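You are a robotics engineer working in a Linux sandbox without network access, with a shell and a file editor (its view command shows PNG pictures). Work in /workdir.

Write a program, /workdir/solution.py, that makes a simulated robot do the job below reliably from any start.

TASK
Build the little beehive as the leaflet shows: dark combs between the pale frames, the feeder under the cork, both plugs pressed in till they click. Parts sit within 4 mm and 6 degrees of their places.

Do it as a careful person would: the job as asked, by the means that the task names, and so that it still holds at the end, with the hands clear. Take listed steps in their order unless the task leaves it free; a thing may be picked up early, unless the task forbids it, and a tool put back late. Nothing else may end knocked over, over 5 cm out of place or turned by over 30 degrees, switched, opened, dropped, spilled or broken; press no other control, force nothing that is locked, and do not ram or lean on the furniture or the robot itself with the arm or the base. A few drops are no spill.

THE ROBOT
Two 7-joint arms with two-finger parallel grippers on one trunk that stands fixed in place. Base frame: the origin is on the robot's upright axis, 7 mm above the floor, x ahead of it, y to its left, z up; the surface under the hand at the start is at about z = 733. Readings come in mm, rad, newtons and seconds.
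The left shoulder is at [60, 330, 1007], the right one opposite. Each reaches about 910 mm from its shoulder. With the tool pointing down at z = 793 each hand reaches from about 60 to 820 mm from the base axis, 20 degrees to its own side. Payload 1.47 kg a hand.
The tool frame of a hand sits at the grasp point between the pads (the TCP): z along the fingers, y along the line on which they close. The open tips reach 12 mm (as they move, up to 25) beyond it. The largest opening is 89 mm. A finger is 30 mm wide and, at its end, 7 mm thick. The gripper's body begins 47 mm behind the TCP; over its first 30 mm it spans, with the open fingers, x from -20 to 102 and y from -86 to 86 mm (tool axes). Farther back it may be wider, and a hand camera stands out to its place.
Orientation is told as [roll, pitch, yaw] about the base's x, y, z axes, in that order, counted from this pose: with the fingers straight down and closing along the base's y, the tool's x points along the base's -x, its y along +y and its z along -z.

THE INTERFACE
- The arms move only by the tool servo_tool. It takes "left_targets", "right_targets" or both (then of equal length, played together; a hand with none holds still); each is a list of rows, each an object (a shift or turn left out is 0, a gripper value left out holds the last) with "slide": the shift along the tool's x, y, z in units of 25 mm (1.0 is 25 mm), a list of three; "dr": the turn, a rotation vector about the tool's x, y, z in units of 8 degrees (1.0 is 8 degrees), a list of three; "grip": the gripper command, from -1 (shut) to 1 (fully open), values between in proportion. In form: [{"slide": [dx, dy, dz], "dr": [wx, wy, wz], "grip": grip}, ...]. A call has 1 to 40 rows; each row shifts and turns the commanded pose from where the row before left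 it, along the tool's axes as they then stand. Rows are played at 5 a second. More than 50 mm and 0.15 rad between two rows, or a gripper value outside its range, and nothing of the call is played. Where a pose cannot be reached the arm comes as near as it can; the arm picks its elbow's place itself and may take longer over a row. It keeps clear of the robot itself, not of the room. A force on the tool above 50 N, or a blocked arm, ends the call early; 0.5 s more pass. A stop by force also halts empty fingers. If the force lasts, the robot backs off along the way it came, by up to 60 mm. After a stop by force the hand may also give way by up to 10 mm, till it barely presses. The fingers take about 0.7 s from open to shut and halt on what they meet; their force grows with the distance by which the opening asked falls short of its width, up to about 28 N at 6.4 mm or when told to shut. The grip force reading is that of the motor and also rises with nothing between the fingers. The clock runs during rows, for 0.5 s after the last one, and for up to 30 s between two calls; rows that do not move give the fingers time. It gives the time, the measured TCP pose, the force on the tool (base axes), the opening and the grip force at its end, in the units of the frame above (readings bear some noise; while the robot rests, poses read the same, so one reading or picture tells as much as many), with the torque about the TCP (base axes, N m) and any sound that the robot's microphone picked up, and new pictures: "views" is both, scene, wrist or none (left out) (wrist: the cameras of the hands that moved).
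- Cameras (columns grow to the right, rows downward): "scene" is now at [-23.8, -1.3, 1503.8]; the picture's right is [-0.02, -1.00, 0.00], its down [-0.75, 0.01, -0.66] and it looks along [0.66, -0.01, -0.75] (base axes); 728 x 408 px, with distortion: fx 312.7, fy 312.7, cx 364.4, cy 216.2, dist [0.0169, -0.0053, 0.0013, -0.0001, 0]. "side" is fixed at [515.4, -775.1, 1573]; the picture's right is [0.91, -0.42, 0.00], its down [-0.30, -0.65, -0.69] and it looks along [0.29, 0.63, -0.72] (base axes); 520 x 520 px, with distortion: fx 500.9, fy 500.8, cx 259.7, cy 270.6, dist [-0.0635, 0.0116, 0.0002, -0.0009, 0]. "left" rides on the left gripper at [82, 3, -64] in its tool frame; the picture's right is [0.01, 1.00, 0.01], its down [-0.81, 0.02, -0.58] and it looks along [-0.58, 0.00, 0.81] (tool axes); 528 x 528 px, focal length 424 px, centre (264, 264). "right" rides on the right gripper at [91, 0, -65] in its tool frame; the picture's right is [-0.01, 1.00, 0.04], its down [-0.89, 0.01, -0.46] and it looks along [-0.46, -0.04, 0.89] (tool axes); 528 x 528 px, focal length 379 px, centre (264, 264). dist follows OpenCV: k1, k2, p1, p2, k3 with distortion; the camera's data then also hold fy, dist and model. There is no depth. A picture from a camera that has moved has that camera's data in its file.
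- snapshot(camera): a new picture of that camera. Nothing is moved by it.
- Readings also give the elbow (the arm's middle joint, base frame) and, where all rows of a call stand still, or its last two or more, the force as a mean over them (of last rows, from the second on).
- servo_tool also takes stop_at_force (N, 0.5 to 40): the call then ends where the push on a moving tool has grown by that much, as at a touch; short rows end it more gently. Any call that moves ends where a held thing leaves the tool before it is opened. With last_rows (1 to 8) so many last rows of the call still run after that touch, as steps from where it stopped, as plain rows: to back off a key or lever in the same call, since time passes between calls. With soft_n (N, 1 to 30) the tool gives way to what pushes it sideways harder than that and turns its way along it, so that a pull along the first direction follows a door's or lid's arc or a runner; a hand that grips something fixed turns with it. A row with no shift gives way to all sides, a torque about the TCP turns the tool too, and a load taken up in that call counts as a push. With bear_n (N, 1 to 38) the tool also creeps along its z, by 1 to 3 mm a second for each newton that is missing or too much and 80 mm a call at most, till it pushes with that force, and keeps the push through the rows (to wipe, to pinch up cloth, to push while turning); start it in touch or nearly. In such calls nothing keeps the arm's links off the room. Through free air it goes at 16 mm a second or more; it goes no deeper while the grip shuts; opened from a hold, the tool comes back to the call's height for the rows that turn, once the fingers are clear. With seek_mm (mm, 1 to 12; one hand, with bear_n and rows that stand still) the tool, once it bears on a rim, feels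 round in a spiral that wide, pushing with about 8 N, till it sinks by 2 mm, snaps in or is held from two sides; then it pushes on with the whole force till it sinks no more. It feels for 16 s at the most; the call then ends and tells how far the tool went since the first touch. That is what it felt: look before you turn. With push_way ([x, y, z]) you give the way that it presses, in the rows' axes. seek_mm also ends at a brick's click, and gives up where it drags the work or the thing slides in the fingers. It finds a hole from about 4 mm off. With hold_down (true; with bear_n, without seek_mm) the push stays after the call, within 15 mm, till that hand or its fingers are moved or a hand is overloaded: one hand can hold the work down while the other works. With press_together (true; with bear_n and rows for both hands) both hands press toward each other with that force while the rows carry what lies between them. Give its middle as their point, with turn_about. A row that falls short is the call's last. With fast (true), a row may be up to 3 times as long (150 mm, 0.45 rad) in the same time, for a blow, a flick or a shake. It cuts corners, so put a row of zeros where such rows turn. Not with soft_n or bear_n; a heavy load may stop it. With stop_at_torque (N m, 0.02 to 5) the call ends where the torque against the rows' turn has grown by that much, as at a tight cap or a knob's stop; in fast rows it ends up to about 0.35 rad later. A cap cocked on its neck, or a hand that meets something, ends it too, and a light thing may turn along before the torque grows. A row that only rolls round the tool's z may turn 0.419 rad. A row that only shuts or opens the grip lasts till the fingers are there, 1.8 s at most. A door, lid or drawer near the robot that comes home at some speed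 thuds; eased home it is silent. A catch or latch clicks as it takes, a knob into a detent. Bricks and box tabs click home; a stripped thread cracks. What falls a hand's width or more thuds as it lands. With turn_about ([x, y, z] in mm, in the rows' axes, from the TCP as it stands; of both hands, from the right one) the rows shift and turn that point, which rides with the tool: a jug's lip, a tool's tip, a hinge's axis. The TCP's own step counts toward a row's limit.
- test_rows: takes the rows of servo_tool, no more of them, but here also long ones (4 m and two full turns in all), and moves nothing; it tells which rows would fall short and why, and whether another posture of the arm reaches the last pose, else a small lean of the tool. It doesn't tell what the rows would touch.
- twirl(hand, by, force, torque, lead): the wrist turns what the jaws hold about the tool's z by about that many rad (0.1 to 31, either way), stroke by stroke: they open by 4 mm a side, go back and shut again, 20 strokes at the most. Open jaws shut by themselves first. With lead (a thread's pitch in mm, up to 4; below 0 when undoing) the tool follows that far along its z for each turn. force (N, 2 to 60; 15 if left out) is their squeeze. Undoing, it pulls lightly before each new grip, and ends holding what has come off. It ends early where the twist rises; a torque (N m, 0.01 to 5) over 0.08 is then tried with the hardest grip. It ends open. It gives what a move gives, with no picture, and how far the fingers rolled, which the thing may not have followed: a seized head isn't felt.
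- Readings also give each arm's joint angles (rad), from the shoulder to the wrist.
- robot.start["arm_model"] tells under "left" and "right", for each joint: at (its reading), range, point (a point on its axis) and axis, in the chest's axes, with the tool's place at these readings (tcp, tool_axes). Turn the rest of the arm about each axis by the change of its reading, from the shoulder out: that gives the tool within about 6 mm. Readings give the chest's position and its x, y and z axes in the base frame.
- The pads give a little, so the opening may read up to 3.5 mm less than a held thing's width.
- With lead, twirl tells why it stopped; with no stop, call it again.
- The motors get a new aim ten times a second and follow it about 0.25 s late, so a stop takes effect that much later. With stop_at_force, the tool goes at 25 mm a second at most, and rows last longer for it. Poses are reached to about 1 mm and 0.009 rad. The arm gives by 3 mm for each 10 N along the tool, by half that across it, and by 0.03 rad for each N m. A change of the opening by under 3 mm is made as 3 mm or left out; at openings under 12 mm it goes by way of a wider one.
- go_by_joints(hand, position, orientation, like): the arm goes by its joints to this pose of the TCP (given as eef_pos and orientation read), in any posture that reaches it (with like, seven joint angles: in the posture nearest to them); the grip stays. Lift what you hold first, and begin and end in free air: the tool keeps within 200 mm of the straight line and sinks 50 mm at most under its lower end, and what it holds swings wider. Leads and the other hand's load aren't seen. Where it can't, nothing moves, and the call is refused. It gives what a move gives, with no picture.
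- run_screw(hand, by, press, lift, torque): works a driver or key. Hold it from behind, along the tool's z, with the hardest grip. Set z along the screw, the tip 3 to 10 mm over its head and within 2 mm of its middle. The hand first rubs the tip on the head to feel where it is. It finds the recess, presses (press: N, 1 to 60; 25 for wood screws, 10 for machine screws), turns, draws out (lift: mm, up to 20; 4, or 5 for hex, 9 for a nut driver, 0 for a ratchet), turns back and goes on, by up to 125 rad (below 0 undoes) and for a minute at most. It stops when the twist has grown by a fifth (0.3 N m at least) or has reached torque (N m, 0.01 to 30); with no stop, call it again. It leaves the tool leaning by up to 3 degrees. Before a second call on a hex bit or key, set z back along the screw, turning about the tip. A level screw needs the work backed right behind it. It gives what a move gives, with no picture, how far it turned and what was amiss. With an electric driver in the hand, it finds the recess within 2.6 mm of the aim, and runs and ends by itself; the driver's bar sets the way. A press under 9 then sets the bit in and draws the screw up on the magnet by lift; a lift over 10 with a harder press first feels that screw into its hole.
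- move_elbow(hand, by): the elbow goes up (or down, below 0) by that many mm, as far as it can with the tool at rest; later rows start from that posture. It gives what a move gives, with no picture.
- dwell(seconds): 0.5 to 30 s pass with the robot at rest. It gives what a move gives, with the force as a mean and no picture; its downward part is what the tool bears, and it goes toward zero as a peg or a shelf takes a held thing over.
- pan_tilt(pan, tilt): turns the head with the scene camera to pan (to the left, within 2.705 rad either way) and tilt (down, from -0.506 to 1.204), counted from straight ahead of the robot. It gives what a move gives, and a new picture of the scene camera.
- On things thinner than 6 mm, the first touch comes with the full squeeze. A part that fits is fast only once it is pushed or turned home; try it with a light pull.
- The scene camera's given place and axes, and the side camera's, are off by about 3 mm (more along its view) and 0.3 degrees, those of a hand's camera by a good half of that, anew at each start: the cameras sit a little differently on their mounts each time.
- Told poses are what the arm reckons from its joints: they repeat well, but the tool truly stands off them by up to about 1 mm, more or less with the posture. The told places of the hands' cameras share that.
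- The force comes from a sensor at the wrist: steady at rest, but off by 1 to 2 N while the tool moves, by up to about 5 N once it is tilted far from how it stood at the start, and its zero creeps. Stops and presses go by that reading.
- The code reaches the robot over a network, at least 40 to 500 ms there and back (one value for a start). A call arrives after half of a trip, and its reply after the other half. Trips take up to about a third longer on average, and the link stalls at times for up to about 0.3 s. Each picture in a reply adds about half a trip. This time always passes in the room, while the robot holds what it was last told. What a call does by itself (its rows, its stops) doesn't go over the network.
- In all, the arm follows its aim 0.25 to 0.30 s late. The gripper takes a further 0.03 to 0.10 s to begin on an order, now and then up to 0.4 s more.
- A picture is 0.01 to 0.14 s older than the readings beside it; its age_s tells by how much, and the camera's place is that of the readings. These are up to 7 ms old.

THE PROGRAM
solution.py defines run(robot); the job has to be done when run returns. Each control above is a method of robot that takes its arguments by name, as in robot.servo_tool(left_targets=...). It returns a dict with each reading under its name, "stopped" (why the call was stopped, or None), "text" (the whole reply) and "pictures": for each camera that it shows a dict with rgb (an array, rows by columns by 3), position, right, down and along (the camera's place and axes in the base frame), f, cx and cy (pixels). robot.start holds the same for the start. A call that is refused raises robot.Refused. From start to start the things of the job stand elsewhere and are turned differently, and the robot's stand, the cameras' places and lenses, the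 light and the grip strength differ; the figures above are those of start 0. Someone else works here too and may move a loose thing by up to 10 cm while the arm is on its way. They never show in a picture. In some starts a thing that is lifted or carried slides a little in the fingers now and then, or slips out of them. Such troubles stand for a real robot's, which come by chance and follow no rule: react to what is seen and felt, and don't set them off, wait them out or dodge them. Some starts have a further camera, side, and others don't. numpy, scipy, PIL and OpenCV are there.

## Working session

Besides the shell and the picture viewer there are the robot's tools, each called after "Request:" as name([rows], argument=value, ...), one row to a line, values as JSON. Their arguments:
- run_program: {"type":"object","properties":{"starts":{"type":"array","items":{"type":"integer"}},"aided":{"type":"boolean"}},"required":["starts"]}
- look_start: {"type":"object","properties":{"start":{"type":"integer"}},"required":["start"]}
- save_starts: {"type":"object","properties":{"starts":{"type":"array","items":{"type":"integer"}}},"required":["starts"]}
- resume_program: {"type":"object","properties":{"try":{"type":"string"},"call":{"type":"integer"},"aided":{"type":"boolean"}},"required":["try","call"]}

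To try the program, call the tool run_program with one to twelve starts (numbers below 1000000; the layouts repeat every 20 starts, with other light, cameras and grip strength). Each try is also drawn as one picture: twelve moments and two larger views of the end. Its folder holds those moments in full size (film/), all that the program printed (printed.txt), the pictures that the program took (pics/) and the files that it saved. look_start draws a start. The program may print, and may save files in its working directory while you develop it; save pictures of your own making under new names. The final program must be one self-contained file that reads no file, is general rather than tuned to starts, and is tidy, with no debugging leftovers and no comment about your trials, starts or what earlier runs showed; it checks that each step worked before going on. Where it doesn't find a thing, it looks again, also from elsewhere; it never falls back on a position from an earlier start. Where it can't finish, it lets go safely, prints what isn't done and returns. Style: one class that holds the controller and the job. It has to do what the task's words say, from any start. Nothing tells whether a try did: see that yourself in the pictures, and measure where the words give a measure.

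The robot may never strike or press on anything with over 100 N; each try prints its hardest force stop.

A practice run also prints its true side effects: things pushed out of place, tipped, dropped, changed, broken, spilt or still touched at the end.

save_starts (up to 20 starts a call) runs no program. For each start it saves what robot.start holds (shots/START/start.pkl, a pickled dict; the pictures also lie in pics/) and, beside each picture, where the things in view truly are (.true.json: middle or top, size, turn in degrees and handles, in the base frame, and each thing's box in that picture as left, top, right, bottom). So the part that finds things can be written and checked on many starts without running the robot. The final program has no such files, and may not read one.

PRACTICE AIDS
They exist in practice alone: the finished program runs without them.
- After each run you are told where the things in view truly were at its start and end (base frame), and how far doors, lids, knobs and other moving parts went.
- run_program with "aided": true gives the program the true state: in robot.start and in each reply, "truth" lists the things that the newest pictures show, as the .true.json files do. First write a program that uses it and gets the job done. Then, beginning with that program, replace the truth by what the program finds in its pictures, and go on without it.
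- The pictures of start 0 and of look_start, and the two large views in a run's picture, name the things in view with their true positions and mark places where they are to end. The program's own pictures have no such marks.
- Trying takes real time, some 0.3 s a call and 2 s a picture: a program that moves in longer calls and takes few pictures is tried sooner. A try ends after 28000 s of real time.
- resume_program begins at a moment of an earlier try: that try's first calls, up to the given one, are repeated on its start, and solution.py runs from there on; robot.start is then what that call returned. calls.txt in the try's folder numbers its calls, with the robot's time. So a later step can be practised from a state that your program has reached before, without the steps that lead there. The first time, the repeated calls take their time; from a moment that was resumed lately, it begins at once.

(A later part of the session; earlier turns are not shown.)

```bash
cd /workdir && wc -l src/*.py && cat src/10_geometry.py src/20_arm.py src/25_solids.py src/30_parts.py
```

```text
  101 src/10_geometry.py
   94 src/20_arm.py
   53 src/25_solids.py
  161 src/30_parts.py
  127 src/35_grips.py
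  202 src/40_vision.py
   84 src/45_cloud.py
   42 src/50_builder.py
  335 src/55_seeing.py
  186 src/60_moving.py
  121 src/65_planning.py
  160 src/70_handling.py
  131 src/80_job.py
 1797 total
"""Builds the little beehive: floor, body, entrance slide, frames, feeder, crown board, plugs, roof.

Parts are found by fitting edge models to the pictures of the hand cameras. Lengths are in mm, angles
in rad, and poses are 4 x 4 matrices in the base frame unless a name says otherwise.
"""
import contextlib
import functools
import itertools
from types import SimpleNamespace

import cv2
import numpy as np
from scipy import fft, ndimage
from scipy.spatial import KDTree
from scipy.spatial.transform import Rotation

HANDS = ("left", "right")
DEG = np.pi / 180


# ---------------------------------------------------------------- poses

def shift(x=0.0, y=0.0, z=0.0):
    pose = np.eye(4)
    pose[:3, 3] = x, y, z
    return pose


def turn(x=0.0, y=0.0, z=0.0):
    """The turn by a rotation vector."""
    pose = np.eye(4)
    pose[:3, :3] = cv2.Rodrigues(np.array([x, y, z], float))[0]
    return pose


def twist(six):
    return shift(*six[:3]) @ turn(*six[3:6])


def flat(x, y, z, yaw=0.0):
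    return shift(x, y, z) @ turn(z=yaw)


def inverse(pose):
    return np.linalg.inv(pose)


def apply(pose, points):
    return np.asarray(points, float) @ pose[:3, :3].T + pose[:3, 3]


def rotvec(pose):
    return Rotation.from_matrix(pose[:3, :3]).as_rotvec()


def yaw_of(pose):
    return np.arctan2(pose[1, 0] - pose[0, 1], pose[0, 0] + pose[1, 1])


def tilt_of(pose):
    return np.arccos(np.clip(pose[2, 2], -1, 1))


def wrap(angle):
    return (angle + np.pi) % (2 * np.pi) - np.pi


def norm(vectors):
    return np.linalg.norm(vectors, axis=-1)


def unit(vectors):
    return vectors / (norm(vectors)[..., None] + 1e-9)


def apart(first, second):
    """Distance and angle between two poses."""
    return norm(first[:3, 3] - second[:3, 3]), norm(rotvec(inverse(first) @ second))


def between(first, second, share):
    pose = first @ turn(*share * rotvec(inverse(first) @ second))
    pose[:3, 3] += share * (second[:3, 3] - first[:3, 3])
    return pose


def steps_between(first, second, step):
    length, angle = apart(first, second)
    count = int(np.ceil(max(length / step, angle / min(0.11, 0.015 * step), 0.1)))
    return [between(first, second, (k + 1) / count) for k in range(count)]


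TOOL_DOWN = np.diag([-1.0, 1.0, -1.0, 1.0])
X, Y, Z = np.eye(3)


def pointing(heading, lean=0.0):
    """Tool axes with the camera on the side of `heading` and the fingers leaning out that way."""
    return turn(z=heading + np.pi) @ turn(y=lean) @ TOOL_DOWN


# ---------------------------------------------------------------- arms

def spin(axis, angles):
    """Rotation matrices about y (axis 1) or z (axis 2)."""
    i, j = (axis + 1) % 3, (axis + 2) % 3
    result = np.zeros(np.shape(angles) + (3, 3))
    result[..., axis, axis] = 1
    result[..., i, i] = result[..., j, j] = np.cos(angles)
    result[..., j, i] = np.sin(angles)
    result[..., i, j] = -np.sin(angles)
    return result


def make_arm(model, chest):
    """The links of an arm, whose joints turn about z and y in turn when all of them read zero."""
    pose, points, signs = np.eye(4), [], []
    for at, point, axis in zip(model["at"], np.array(model["point"]), np.array(model["axis"])):
        points.append(apply(pose, point))
        signs.append(np.sign(np.sum(pose[:3, :3] @ axis)))
        pose = pose @ shift(*point) @ turn(*-at * axis / norm(axis)) @ shift(*-point)
    in_plane = np.array([1.0, 0.0, 1.0])
    return SimpleNamespace(
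        shoulder=points[0] + chest, signs=np.array(signs), limits=np.array(model["range"]),
        upper=(points[3] - points[0]) * in_plane, fore=(points[4] - points[3]) * in_plane,
        hand=(apply(pose, model["tcp"]) - points[4]) * in_plane,
        tool=np.round(pose[:3, :3] @ np.array(model["tool_axes"]).T))


def forward(arm, joints):
    """For rows of joint angles: the tool poses, and the middles of balls that cover the arm."""
    angles = np.atleast_2d(joints) * arm.signs
    frames = list(itertools.accumulate((spin(2 - k % 2, angles[:, k]) for k in range(7)), np.matmul))
    elbow = arm.shoulder + frames[2] @ arm.upper
    bend = elbow + frames[3] @ (arm.fore * [1, 0, 0.2])
    wrist = elbow + frames[3] @ arm.fore
    tools = np.tile(np.eye(4), (len(angles), 1, 1))
    tools[:, :3, :3] = frames[6] @ arm.tool
    tools[:, :3, 3] = wrist + frames[5] @ arm.hand
    balls = [(arm.shoulder + elbow) / 2, elbow] + [bend + (wrist - bend) * k / 4 for k in range(5)]
    balls += [wrist + frames[5] @ [0, side, 0] for side in (-30, 30)]
    balls += [wrist + frames[5] @ (arm.hand * [1, 0, k]) for k in (0, 0.2, 0.4)]
    return tools, np.stack(balls, axis=1)


ARM_BALLS = np.array([70, 75, 60, 52, 52, 55, 52, 50, 50, 52, 48, 48.0])


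def postures(arm, tool, margin=0.1):
    """The joint angles that reach a tool pose, with a cost for each, the easiest first."""
    q7 = np.tile(np.arange(-3.0, 3.0, 0.025), 2)
    branch = np.repeat([1, -1], len(q7) // 2)
    frame6 = tool[:3, :3] @ arm.tool.T @ spin(2, -q7)
    reach = tool[:3, 3] - frame6 @ arm.hand - arm.shoulder
    upper, fore = norm(arm.upper), norm(arm.fore)
    cosine = (norm(reach) ** 2 - upper ** 2 - fore ** 2) / (2 * upper * fore)
    bend = np.arccos(np.clip(cosine, -1, 1))
    q4 = bend + np.arctan2(arm.upper[0], arm.upper[2]) - np.arctan2(arm.fore[0], arm.fore[2])
    in4 = spin(1, -q4) @ arm.upper + arm.fore
    in6 = np.einsum("nij,ni->nj", frame6, reach)
    ratio = in4[:, 2] / np.hypot(in6[:, 0], in6[:, 2])
    q6 = branch * np.arccos(np.clip(ratio, -1, 1)) - np.arctan2(in6[:, 0], in6[:, 2])
    in5 = np.einsum("nij,nj->ni", spin(1, q6), in6)
    q5 = np.arctan2(0, in4[:, 0]) - np.arctan2(in5[:, 1], in5[:, 0])
    frame3 = frame6 @ spin(1, -q6) @ spin(2, -q5) @ spin(1, -q4)
    q1 = np.arctan2(frame3[:, 1, 2], frame3[:, 0, 2])
    q2 = np.arccos(np.clip(frame3[:, 2, 2], -1, 1))
    q3 = np.arctan2(frame3[:, 2, 1], -frame3[:, 2, 0])
    back = np.abs(q3) > np.pi / 2
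    q1, q2, q3 = q1 + np.pi * back, np.where(back, -q2, q2), q3 + np.pi * back
    joints = wrap(np.stack([q1, q2, q3, q4, q5, q6, q7], axis=1)) * arm.signs
    room = np.minimum(joints - arm.limits[:, 0], arm.limits[:, 1] - joints).min(axis=1)
    swivel = np.arcsin(np.clip(frame3[:, 2, 1], -1, 1))
    level = np.cross([0, 0, 1], reach)
    elbow_up = np.sum(frame3[:, :, 1] * level, axis=1) / norm(level)
    cost = (swivel ** 2 + 2 * (1 - elbow_up) + 0.25 * joints[:, 4] ** 2 + 0.15 * joints[:, 2] ** 2
            + 12 * np.maximum(0.45 - room, 0) ** 2 + 6 * np.maximum(0.7 - bend, 0) ** 2)
    good = np.flatnonzero((bend > 2 * margin) & (np.abs(ratio) < 1) & (room > margin) & (elbow_up > 0.2))
    order = good[np.argsort(cost[good])]
    return joints[order], cost[order]


def follow(arm, joints, tools):
    """The postures in which an arm passes through tool poses by the least change of its joints."""
    path = []
    for tool in tools:
        for _ in range(2):
            poses = forward(arm, joints + 1e-4 * np.eye(8, 7, -1))[0]
            errors = np.c_[(tool - poses)[:, :3, 3] / 300,
                           Rotation.from_matrix((tool @ inverse(poses))[:, :3, :3]).as_rotvec()]
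            slopes = (errors[0] - errors[1:]) / 1e-4
            joints = joints + slopes @ np.linalg.solve(slopes.T @ slopes + 1e-3 * np.eye(6), errors[0])
        path.append(joints)


# ---------------------------------------------------------------- solids made of boxes

def unhidden(eye, points, solids):
    """Which points the eye sees past the solids, each a pose and its boxes."""
    def crossed(start, rays, boxes):
        ends = (boxes[:, :, :, None] - start[:, None]) / (rays.T + 1e-9)
        enter, leave = ends.min(axis=1).max(axis=1), ends.max(axis=1).min(axis=1)
        return ((enter < leave) & (enter < 1) & (leave > 0)).any(axis=0)

    seen = np.ones(len(points), bool)
    for pose, boxes in solids:
        back = np.linalg.inv(pose)
        start, rays = apply(back, eye), (points - eye) @ back[:3, :3].T
        near = seen & crossed(start, rays, bounds(boxes)[None])
        if near.any():
            seen[near] = ~crossed(start, rays[near], boxes + [[0.3], [-0.3]])
    return seen


def bounds(boxes):
    return np.array([boxes[:, 0].min(axis=0), boxes[:, 1].max(axis=0)])


def corners_of(boxes):
    return np.array(list(itertools.product(*bounds(boxes).T)))


def lowest(poses, boxes):
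    """The height of a solid's lowest corner."""
    return np.min(poses[..., 2, None, None, :3] * boxes, axis=-2).sum(axis=-1).min(axis=-1) + poses[..., 2, 3]


def separation(poses, boxes, other_pose, other_boxes):
    """For each of a solid's poses, at least how far it stays from another solid (below zero: overlap)."""
    relative = inverse(other_pose) @ np.reshape(poses, (-1, 4, 4))
    own = relative[:, :3, :3].transpose(0, 2, 1)
    crossed = np.cross(own[:, :, None], np.eye(3)).reshape(-1, 9, 3) + 1e-9
    axes = np.hstack([own, np.broadcast_to(np.eye(3), own.shape), crossed / norm(crossed)[..., None]])
    axes = axes.transpose(0, 2, 1)
    middles = (boxes.mean(axis=1) @ own + relative[:, None, :3, 3]) @ axes
    radii = (boxes[:, 1] - boxes[:, 0]) / 2 @ np.abs(own @ axes)
    other_middles = other_boxes.mean(axis=1) @ axes
    other_radii = (other_boxes[:, 1] - other_boxes[:, 0]) / 2 @ np.abs(axes)
    gaps = np.abs(middles[:, :, None] - other_middles[:, None]) - radii[:, :, None] - other_radii[:, None]
    return gaps.max(axis=3).min(axis=(1, 2))


def distance(points, pose, boxes):
    """How far points lie outside a solid."""
    local = apply(inverse(pose), points)[..., None, :]
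    return norm(local - np.clip(local, boxes[:, 0], boxes[:, 1])).min(axis=-1)


# ---------------------------------------------------------------- shapes
# Each shape has its origin in the middle of its underside. The hive's front is at -y.
# The sizes are nominal: the kit's own scale is measured.

def blocks(x, y, z, mirror=""):
    """Boxes (low and high corner) from three ranges; one number stands for a range about zero."""
    box = np.array([(-span, span) if np.isscalar(span) else span for span in (x, y, z)], float).T
    signs = itertools.product((1, -1)[:1 + ("x" in mirror)], (1, -1)[:1 + ("y" in mirror)], (1,))
    return [np.sort(box * sign, axis=0) for sign in signs]


def line(start, end, step=8.0):
    """Pieces of an edge: rows of a middle and a vector along the piece."""
    start, span = np.array(start, float), np.subtract(end, start)
    count = max(2, round(norm(span) / step))
    return [np.r_[start + span * (k + 0.5) / count, span / count] for k in range(count)]


def circle(x, z, radius, count=24):
    angles = np.arange(count) * 2 * np.pi / count
    piece = np.pi * radius / count
    return [np.array([x + radius * c, radius * s, z, -piece * s, piece * c, 0])
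            for c, s in zip(np.cos(angles), np.sin(angles))]


def outline(boxes, step=8.0):
    """The pieces of the edges that a solid made of these boxes has."""
    solid, pieces = np.array(boxes), {}
    for box, axis, sides in itertools.product(solid, range(3), itertools.product((0, 1), repeat=2)):
        across = [(axis + 1) % 3, (axis + 2) % 3]
        ends = box.copy()
        ends[:, across] = box[sides, across]
        around = np.zeros((4, 1, 3))
        around[:, 0, across] = list(itertools.product((-0.2, 0.2), repeat=2))
        for piece in line(*ends, step) if norm(ends[1] - ends[0]) > 4 else ():
            probes = piece[:3] + around
            if ((probes > solid[:, 0]) & (probes < solid[:, 1])).all(axis=2).any(axis=1).sum() % 2:
                pieces[(axis,) + tuple(np.round(piece[:3] / np.where(piece[3:], 2.5, 0.5)))] = piece
    return list(pieces.values())


def shape(boxes, marks=(), step=8.0, symmetry=1):
    """A solid of boxes, with further edges marked on it."""
    return SimpleNamespace(boxes=np.array(boxes), edges=np.array(outline(boxes, step) + list(marks)),
                           profile=(), symmetry=symmetry)


def turned(*profile):
    """A round solid, from the radius and height of its profile's corners."""
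    boxes = [box for (wide, bottom), (narrow, top) in zip(profile, profile[1:]) if top > bottom + 3
             for angle in np.radians([15, 35, 55, 75])
             for box in blocks(*min(wide, narrow) * np.array([np.cos(angle), np.sin(angle)]), (bottom, top))]
    return SimpleNamespace(boxes=np.array(boxes), edges=np.zeros((0, 6)),
                           profile=np.array([(0, 0), *profile, (0, profile[-1][1])]), symmetry=0)


def resized(form, scale):
    return SimpleNamespace(boxes=form.boxes * scale, edges=form.edges * scale,
                           profile=np.multiply(form.profile, scale), symmetry=form.symmetry)


def edges_from(form, eye):
    """The pieces of a shape's edges and outlines that face an eye, which is given in the shape's axes."""
    edges = [form.edges]
    for before, here, after in zip(form.profile, form.profile[1:], form.profile[2:]):
        ring = np.array(circle(0, here[1], here[0], 32))
        sight = np.c_[ring[:, :2] @ eye[:2] / here[0], np.full(len(ring), eye[2])] - here
        normals = np.array([here - before, after - here])[:, ::-1] * [1, -1]
        edges.append(ring[(sight @ normals.T > 0).any(axis=1)])
        if here[0] == after[0] < norm(eye[:2]):
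            for side in (-1, 1):
                around = turn(z=np.arctan2(eye[1], eye[0]) + side * np.arccos(here[0] / norm(eye[:2])))
                edges.append(line(*apply(around, np.insert([here, after], 1, 0, axis=1)), 1.5))
    edges = np.vstack(edges)
    return edges[unhidden(eye, edges[:, :3], [(np.eye(4), form.boxes)])]


FLOOR_TOP, CLEAT_X, CLEAT_TOP, SEAT_Y = 21.4, 100.0, 29.6, 15.0
RIM_TOP, LEDGE_TOP, REBATE_TOP, WALL_X, WALL_Y = 118.2, 112.2, 102.0, 111.8, 73.2
SLOT_PITCH, RACK_PITCH, FRAME_TOP, LUG = 34.6, 45.43, 99.0, 9.0
RAIL_TOP, GROOVE_Y, GUIDE_TOP, SLIDE_TOP = 105.4, -83.05, 29.5, 56.8
CROWN_TOP, BATTEN_X, BATTEN_TOP, CORK_X = 5.1, 44.5, 18.9, 86.4
PLUG_STEM, CORK_STEM = 12.3, 7.1
ROOF_TOP, HANDLE_TOP, ROOF_SKIRT = 44.5, 67.0, 15.0
RACK_SEATS = [shift((k - 2.5) * RACK_PITCH, 0, RAIL_TOP + LUG - FRAME_TOP) for k in range(6)]


def make_shapes():
    teeth = [box for k in range(4) for box in
             blocks((k * SLOT_PITCH - 5.5, k * SLOT_PITCH + 5.5), (67.1, 74), (100, 112), "xy")]
    body = (blocks(117.8, (73.1, 79.4), (100, RIM_TOP), "y") + blocks(117.8, (67.1, 79.4), (9, REBATE_TOP), "y")
            + blocks((111.7, 117.8), 79.4, (100, RIM_TOP), "x") + blocks((105.8, 117.8), 79.4, (0, LEDGE_TOP), "x")
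            + blocks(110, (67.1, 79.4), (0, 12)) + blocks((20, 110), (-79.4, -67.1), (0, 12), "x")
            + blocks((30.7, 36.7), (-86.9, -79), (0, GUIDE_TOP), "x")
            + blocks((24.5, 36.7), (-89.6, -86.7), (0, 26.7), "x") + teeth)
    bar = blocks(9.5, 72.2, (FRAME_TOP - LUG, FRAME_TOP))
    frame = bar + blocks(8, (53.9, 59.1), (0, 95), "y") + blocks(8, 59.1, (0, 6)) + blocks(5, 55, (3, 95))
    feeder = (blocks(9.5, (47.5, 72.1), (FRAME_TOP - LUG, FRAME_TOP), "y") + blocks(12.9, 59, (0, 87.6))
              + blocks((6.5, 9.5), 59, (85, FRAME_TOP), "x") + blocks(9.5, (47.5, 59), (85, FRAME_TOP), "y"))

    def seams(at):
        return [piece for y in (-at, at) for piece in line((-9.5, y, FRAME_TOP), (9.5, y, FRAME_TOP), 4)]

    rack = (blocks(140.5, 79, (0, 5)) + blocks(138.4, (64.8, 77), (89, 103.5), "y")
            + blocks((122.8, 138.4), (64.8, 77), (0, 100), "xy"))
    return dict(
        floor=shape(blocks(117.0, 93.7, (0, 19.5)) + blocks((95.3, 104.7), (-50, 80), (FLOOR_TOP, 27.3), "x")),
        body=shape(body),
        slide=shape(blocks(29.75, 3, (0, SLIDE_TOP)), step=4, symmetry=2),
        pale=shape(frame, step=5, symmetry=2),
        dark=shape(frame, seams(60.8), step=5, symmetry=2),
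        feeder=shape(feeder, seams(59), step=5, symmetry=2),
        crown=shape(blocks(110.8, 72.4, (0, CROWN_TOP)) + blocks((38.7, 50.2), 49.1, (1, BATTEN_TOP), "x"),
                    circle(0, CROWN_TOP, 6.7) + circle(CORK_X, CROWN_TOP, 12.1)),
        plug=turned((5.2, 0), (6.4, 1.5), (6.4, PLUG_STEM), (10.8, PLUG_STEM), (10.8, 22.9), (9.5, 24.5)),
        cork=turned((10.8, 0), (11.9, 1.5), (11.9, CORK_STEM), (16.9, CORK_STEM), (16.9, 16.5), (15.4, 18.5)),
        roof=shape(blocks(128, 89.3, (40, ROOF_TOP)) + blocks(127, 88.2, (0, 42))
                   + blocks(43.6, 8.5, (42, 65.6)), symmetry=2),
        rack=shape(rack, symmetry=2),
        full_rack=shape(rack + [box + seat[:3, 3] for seat in RACK_SEATS for box in bar], symmetry=2),
        leaflet=shape(blocks((0, 340), 212, (-60, 2)), step=100),
        holder=shape(blocks((-124.3, 43.6), 21.4, (0, 13.2)), circle(-99, 13.2, 12.5), step=5))


SHAPES = make_shapes()


def tip_of(gap):
    """How far the finger tips reach beyond the TCP."""
    return np.interp(gap, [0, 20, 40, 60, 89], [24.1, 24.9, 23.7, 20.7, 12.1])


def finger_boxes(gap):
    tip, side = tip_of(gap), gap / 2
    return np.array(blocks(15.5, (side, side + 7), (tip - 40, tip - 2.5), "y")
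                    + blocks(13, (side, side + 7), (tip - 5, tip), "y")
                    + blocks(8.5, (side, side + 14.5), (tip - 45, tip - 9.5), "y")
                    + blocks(13, (side - 2, side + 20), (tip - 58, tip - 40), "y"))


def finger_marks():
    """The outline of the wide open fingers as the hand's camera sees it, in the tool's axes."""
    ends = (((-10.5, 44.4, 10.6), (11.5, 44.4, 10.6)), ((-14.5, 44.4, -19), (-14.5, 44.4, 7.5)),
            ((15.75, 51.35, 2), (15.75, 51.35, 9)), ((15.75, 47, 9.7), (15.75, 50.4, 9.7)),
            ((9.05, 57.4, -24), (9.05, 57.4, -2.5)))
    marks = [piece for pair in ends for side in (-1, 1) for piece in line(*np.multiply(pair, [1, side, 1]), 3)]
    return shape(blocks(1, 1, (-101, -100)), marks)


def gripper_boxes(gap, camera):
    return np.array([*finger_boxes(gap), *blocks(15, 55 + 0.37 * gap, (-75, -36)), *blocks(21, 55, (-80, -45)),
                     *blocks(38, 55, (-190, -75)), *blocks((-52, 0), 18, (-115, -67)),
                     *blocks((0, camera[0]), 8, (-140, camera[2] - 10)), camera + [[-18, -24, -36], [30, 24, 10]]])


# Tests on the two colour contrasts: red against green, and yellow against blue.
TINTS = dict(slide=lambda red, yellow: (red < -0.12) & (yellow < 0.05),
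             feeder=lambda red, yellow: (red < -0.15) & (yellow > -0.25),
             plug=lambda red, yellow: red - 0.5 * yellow > 0.6)
```

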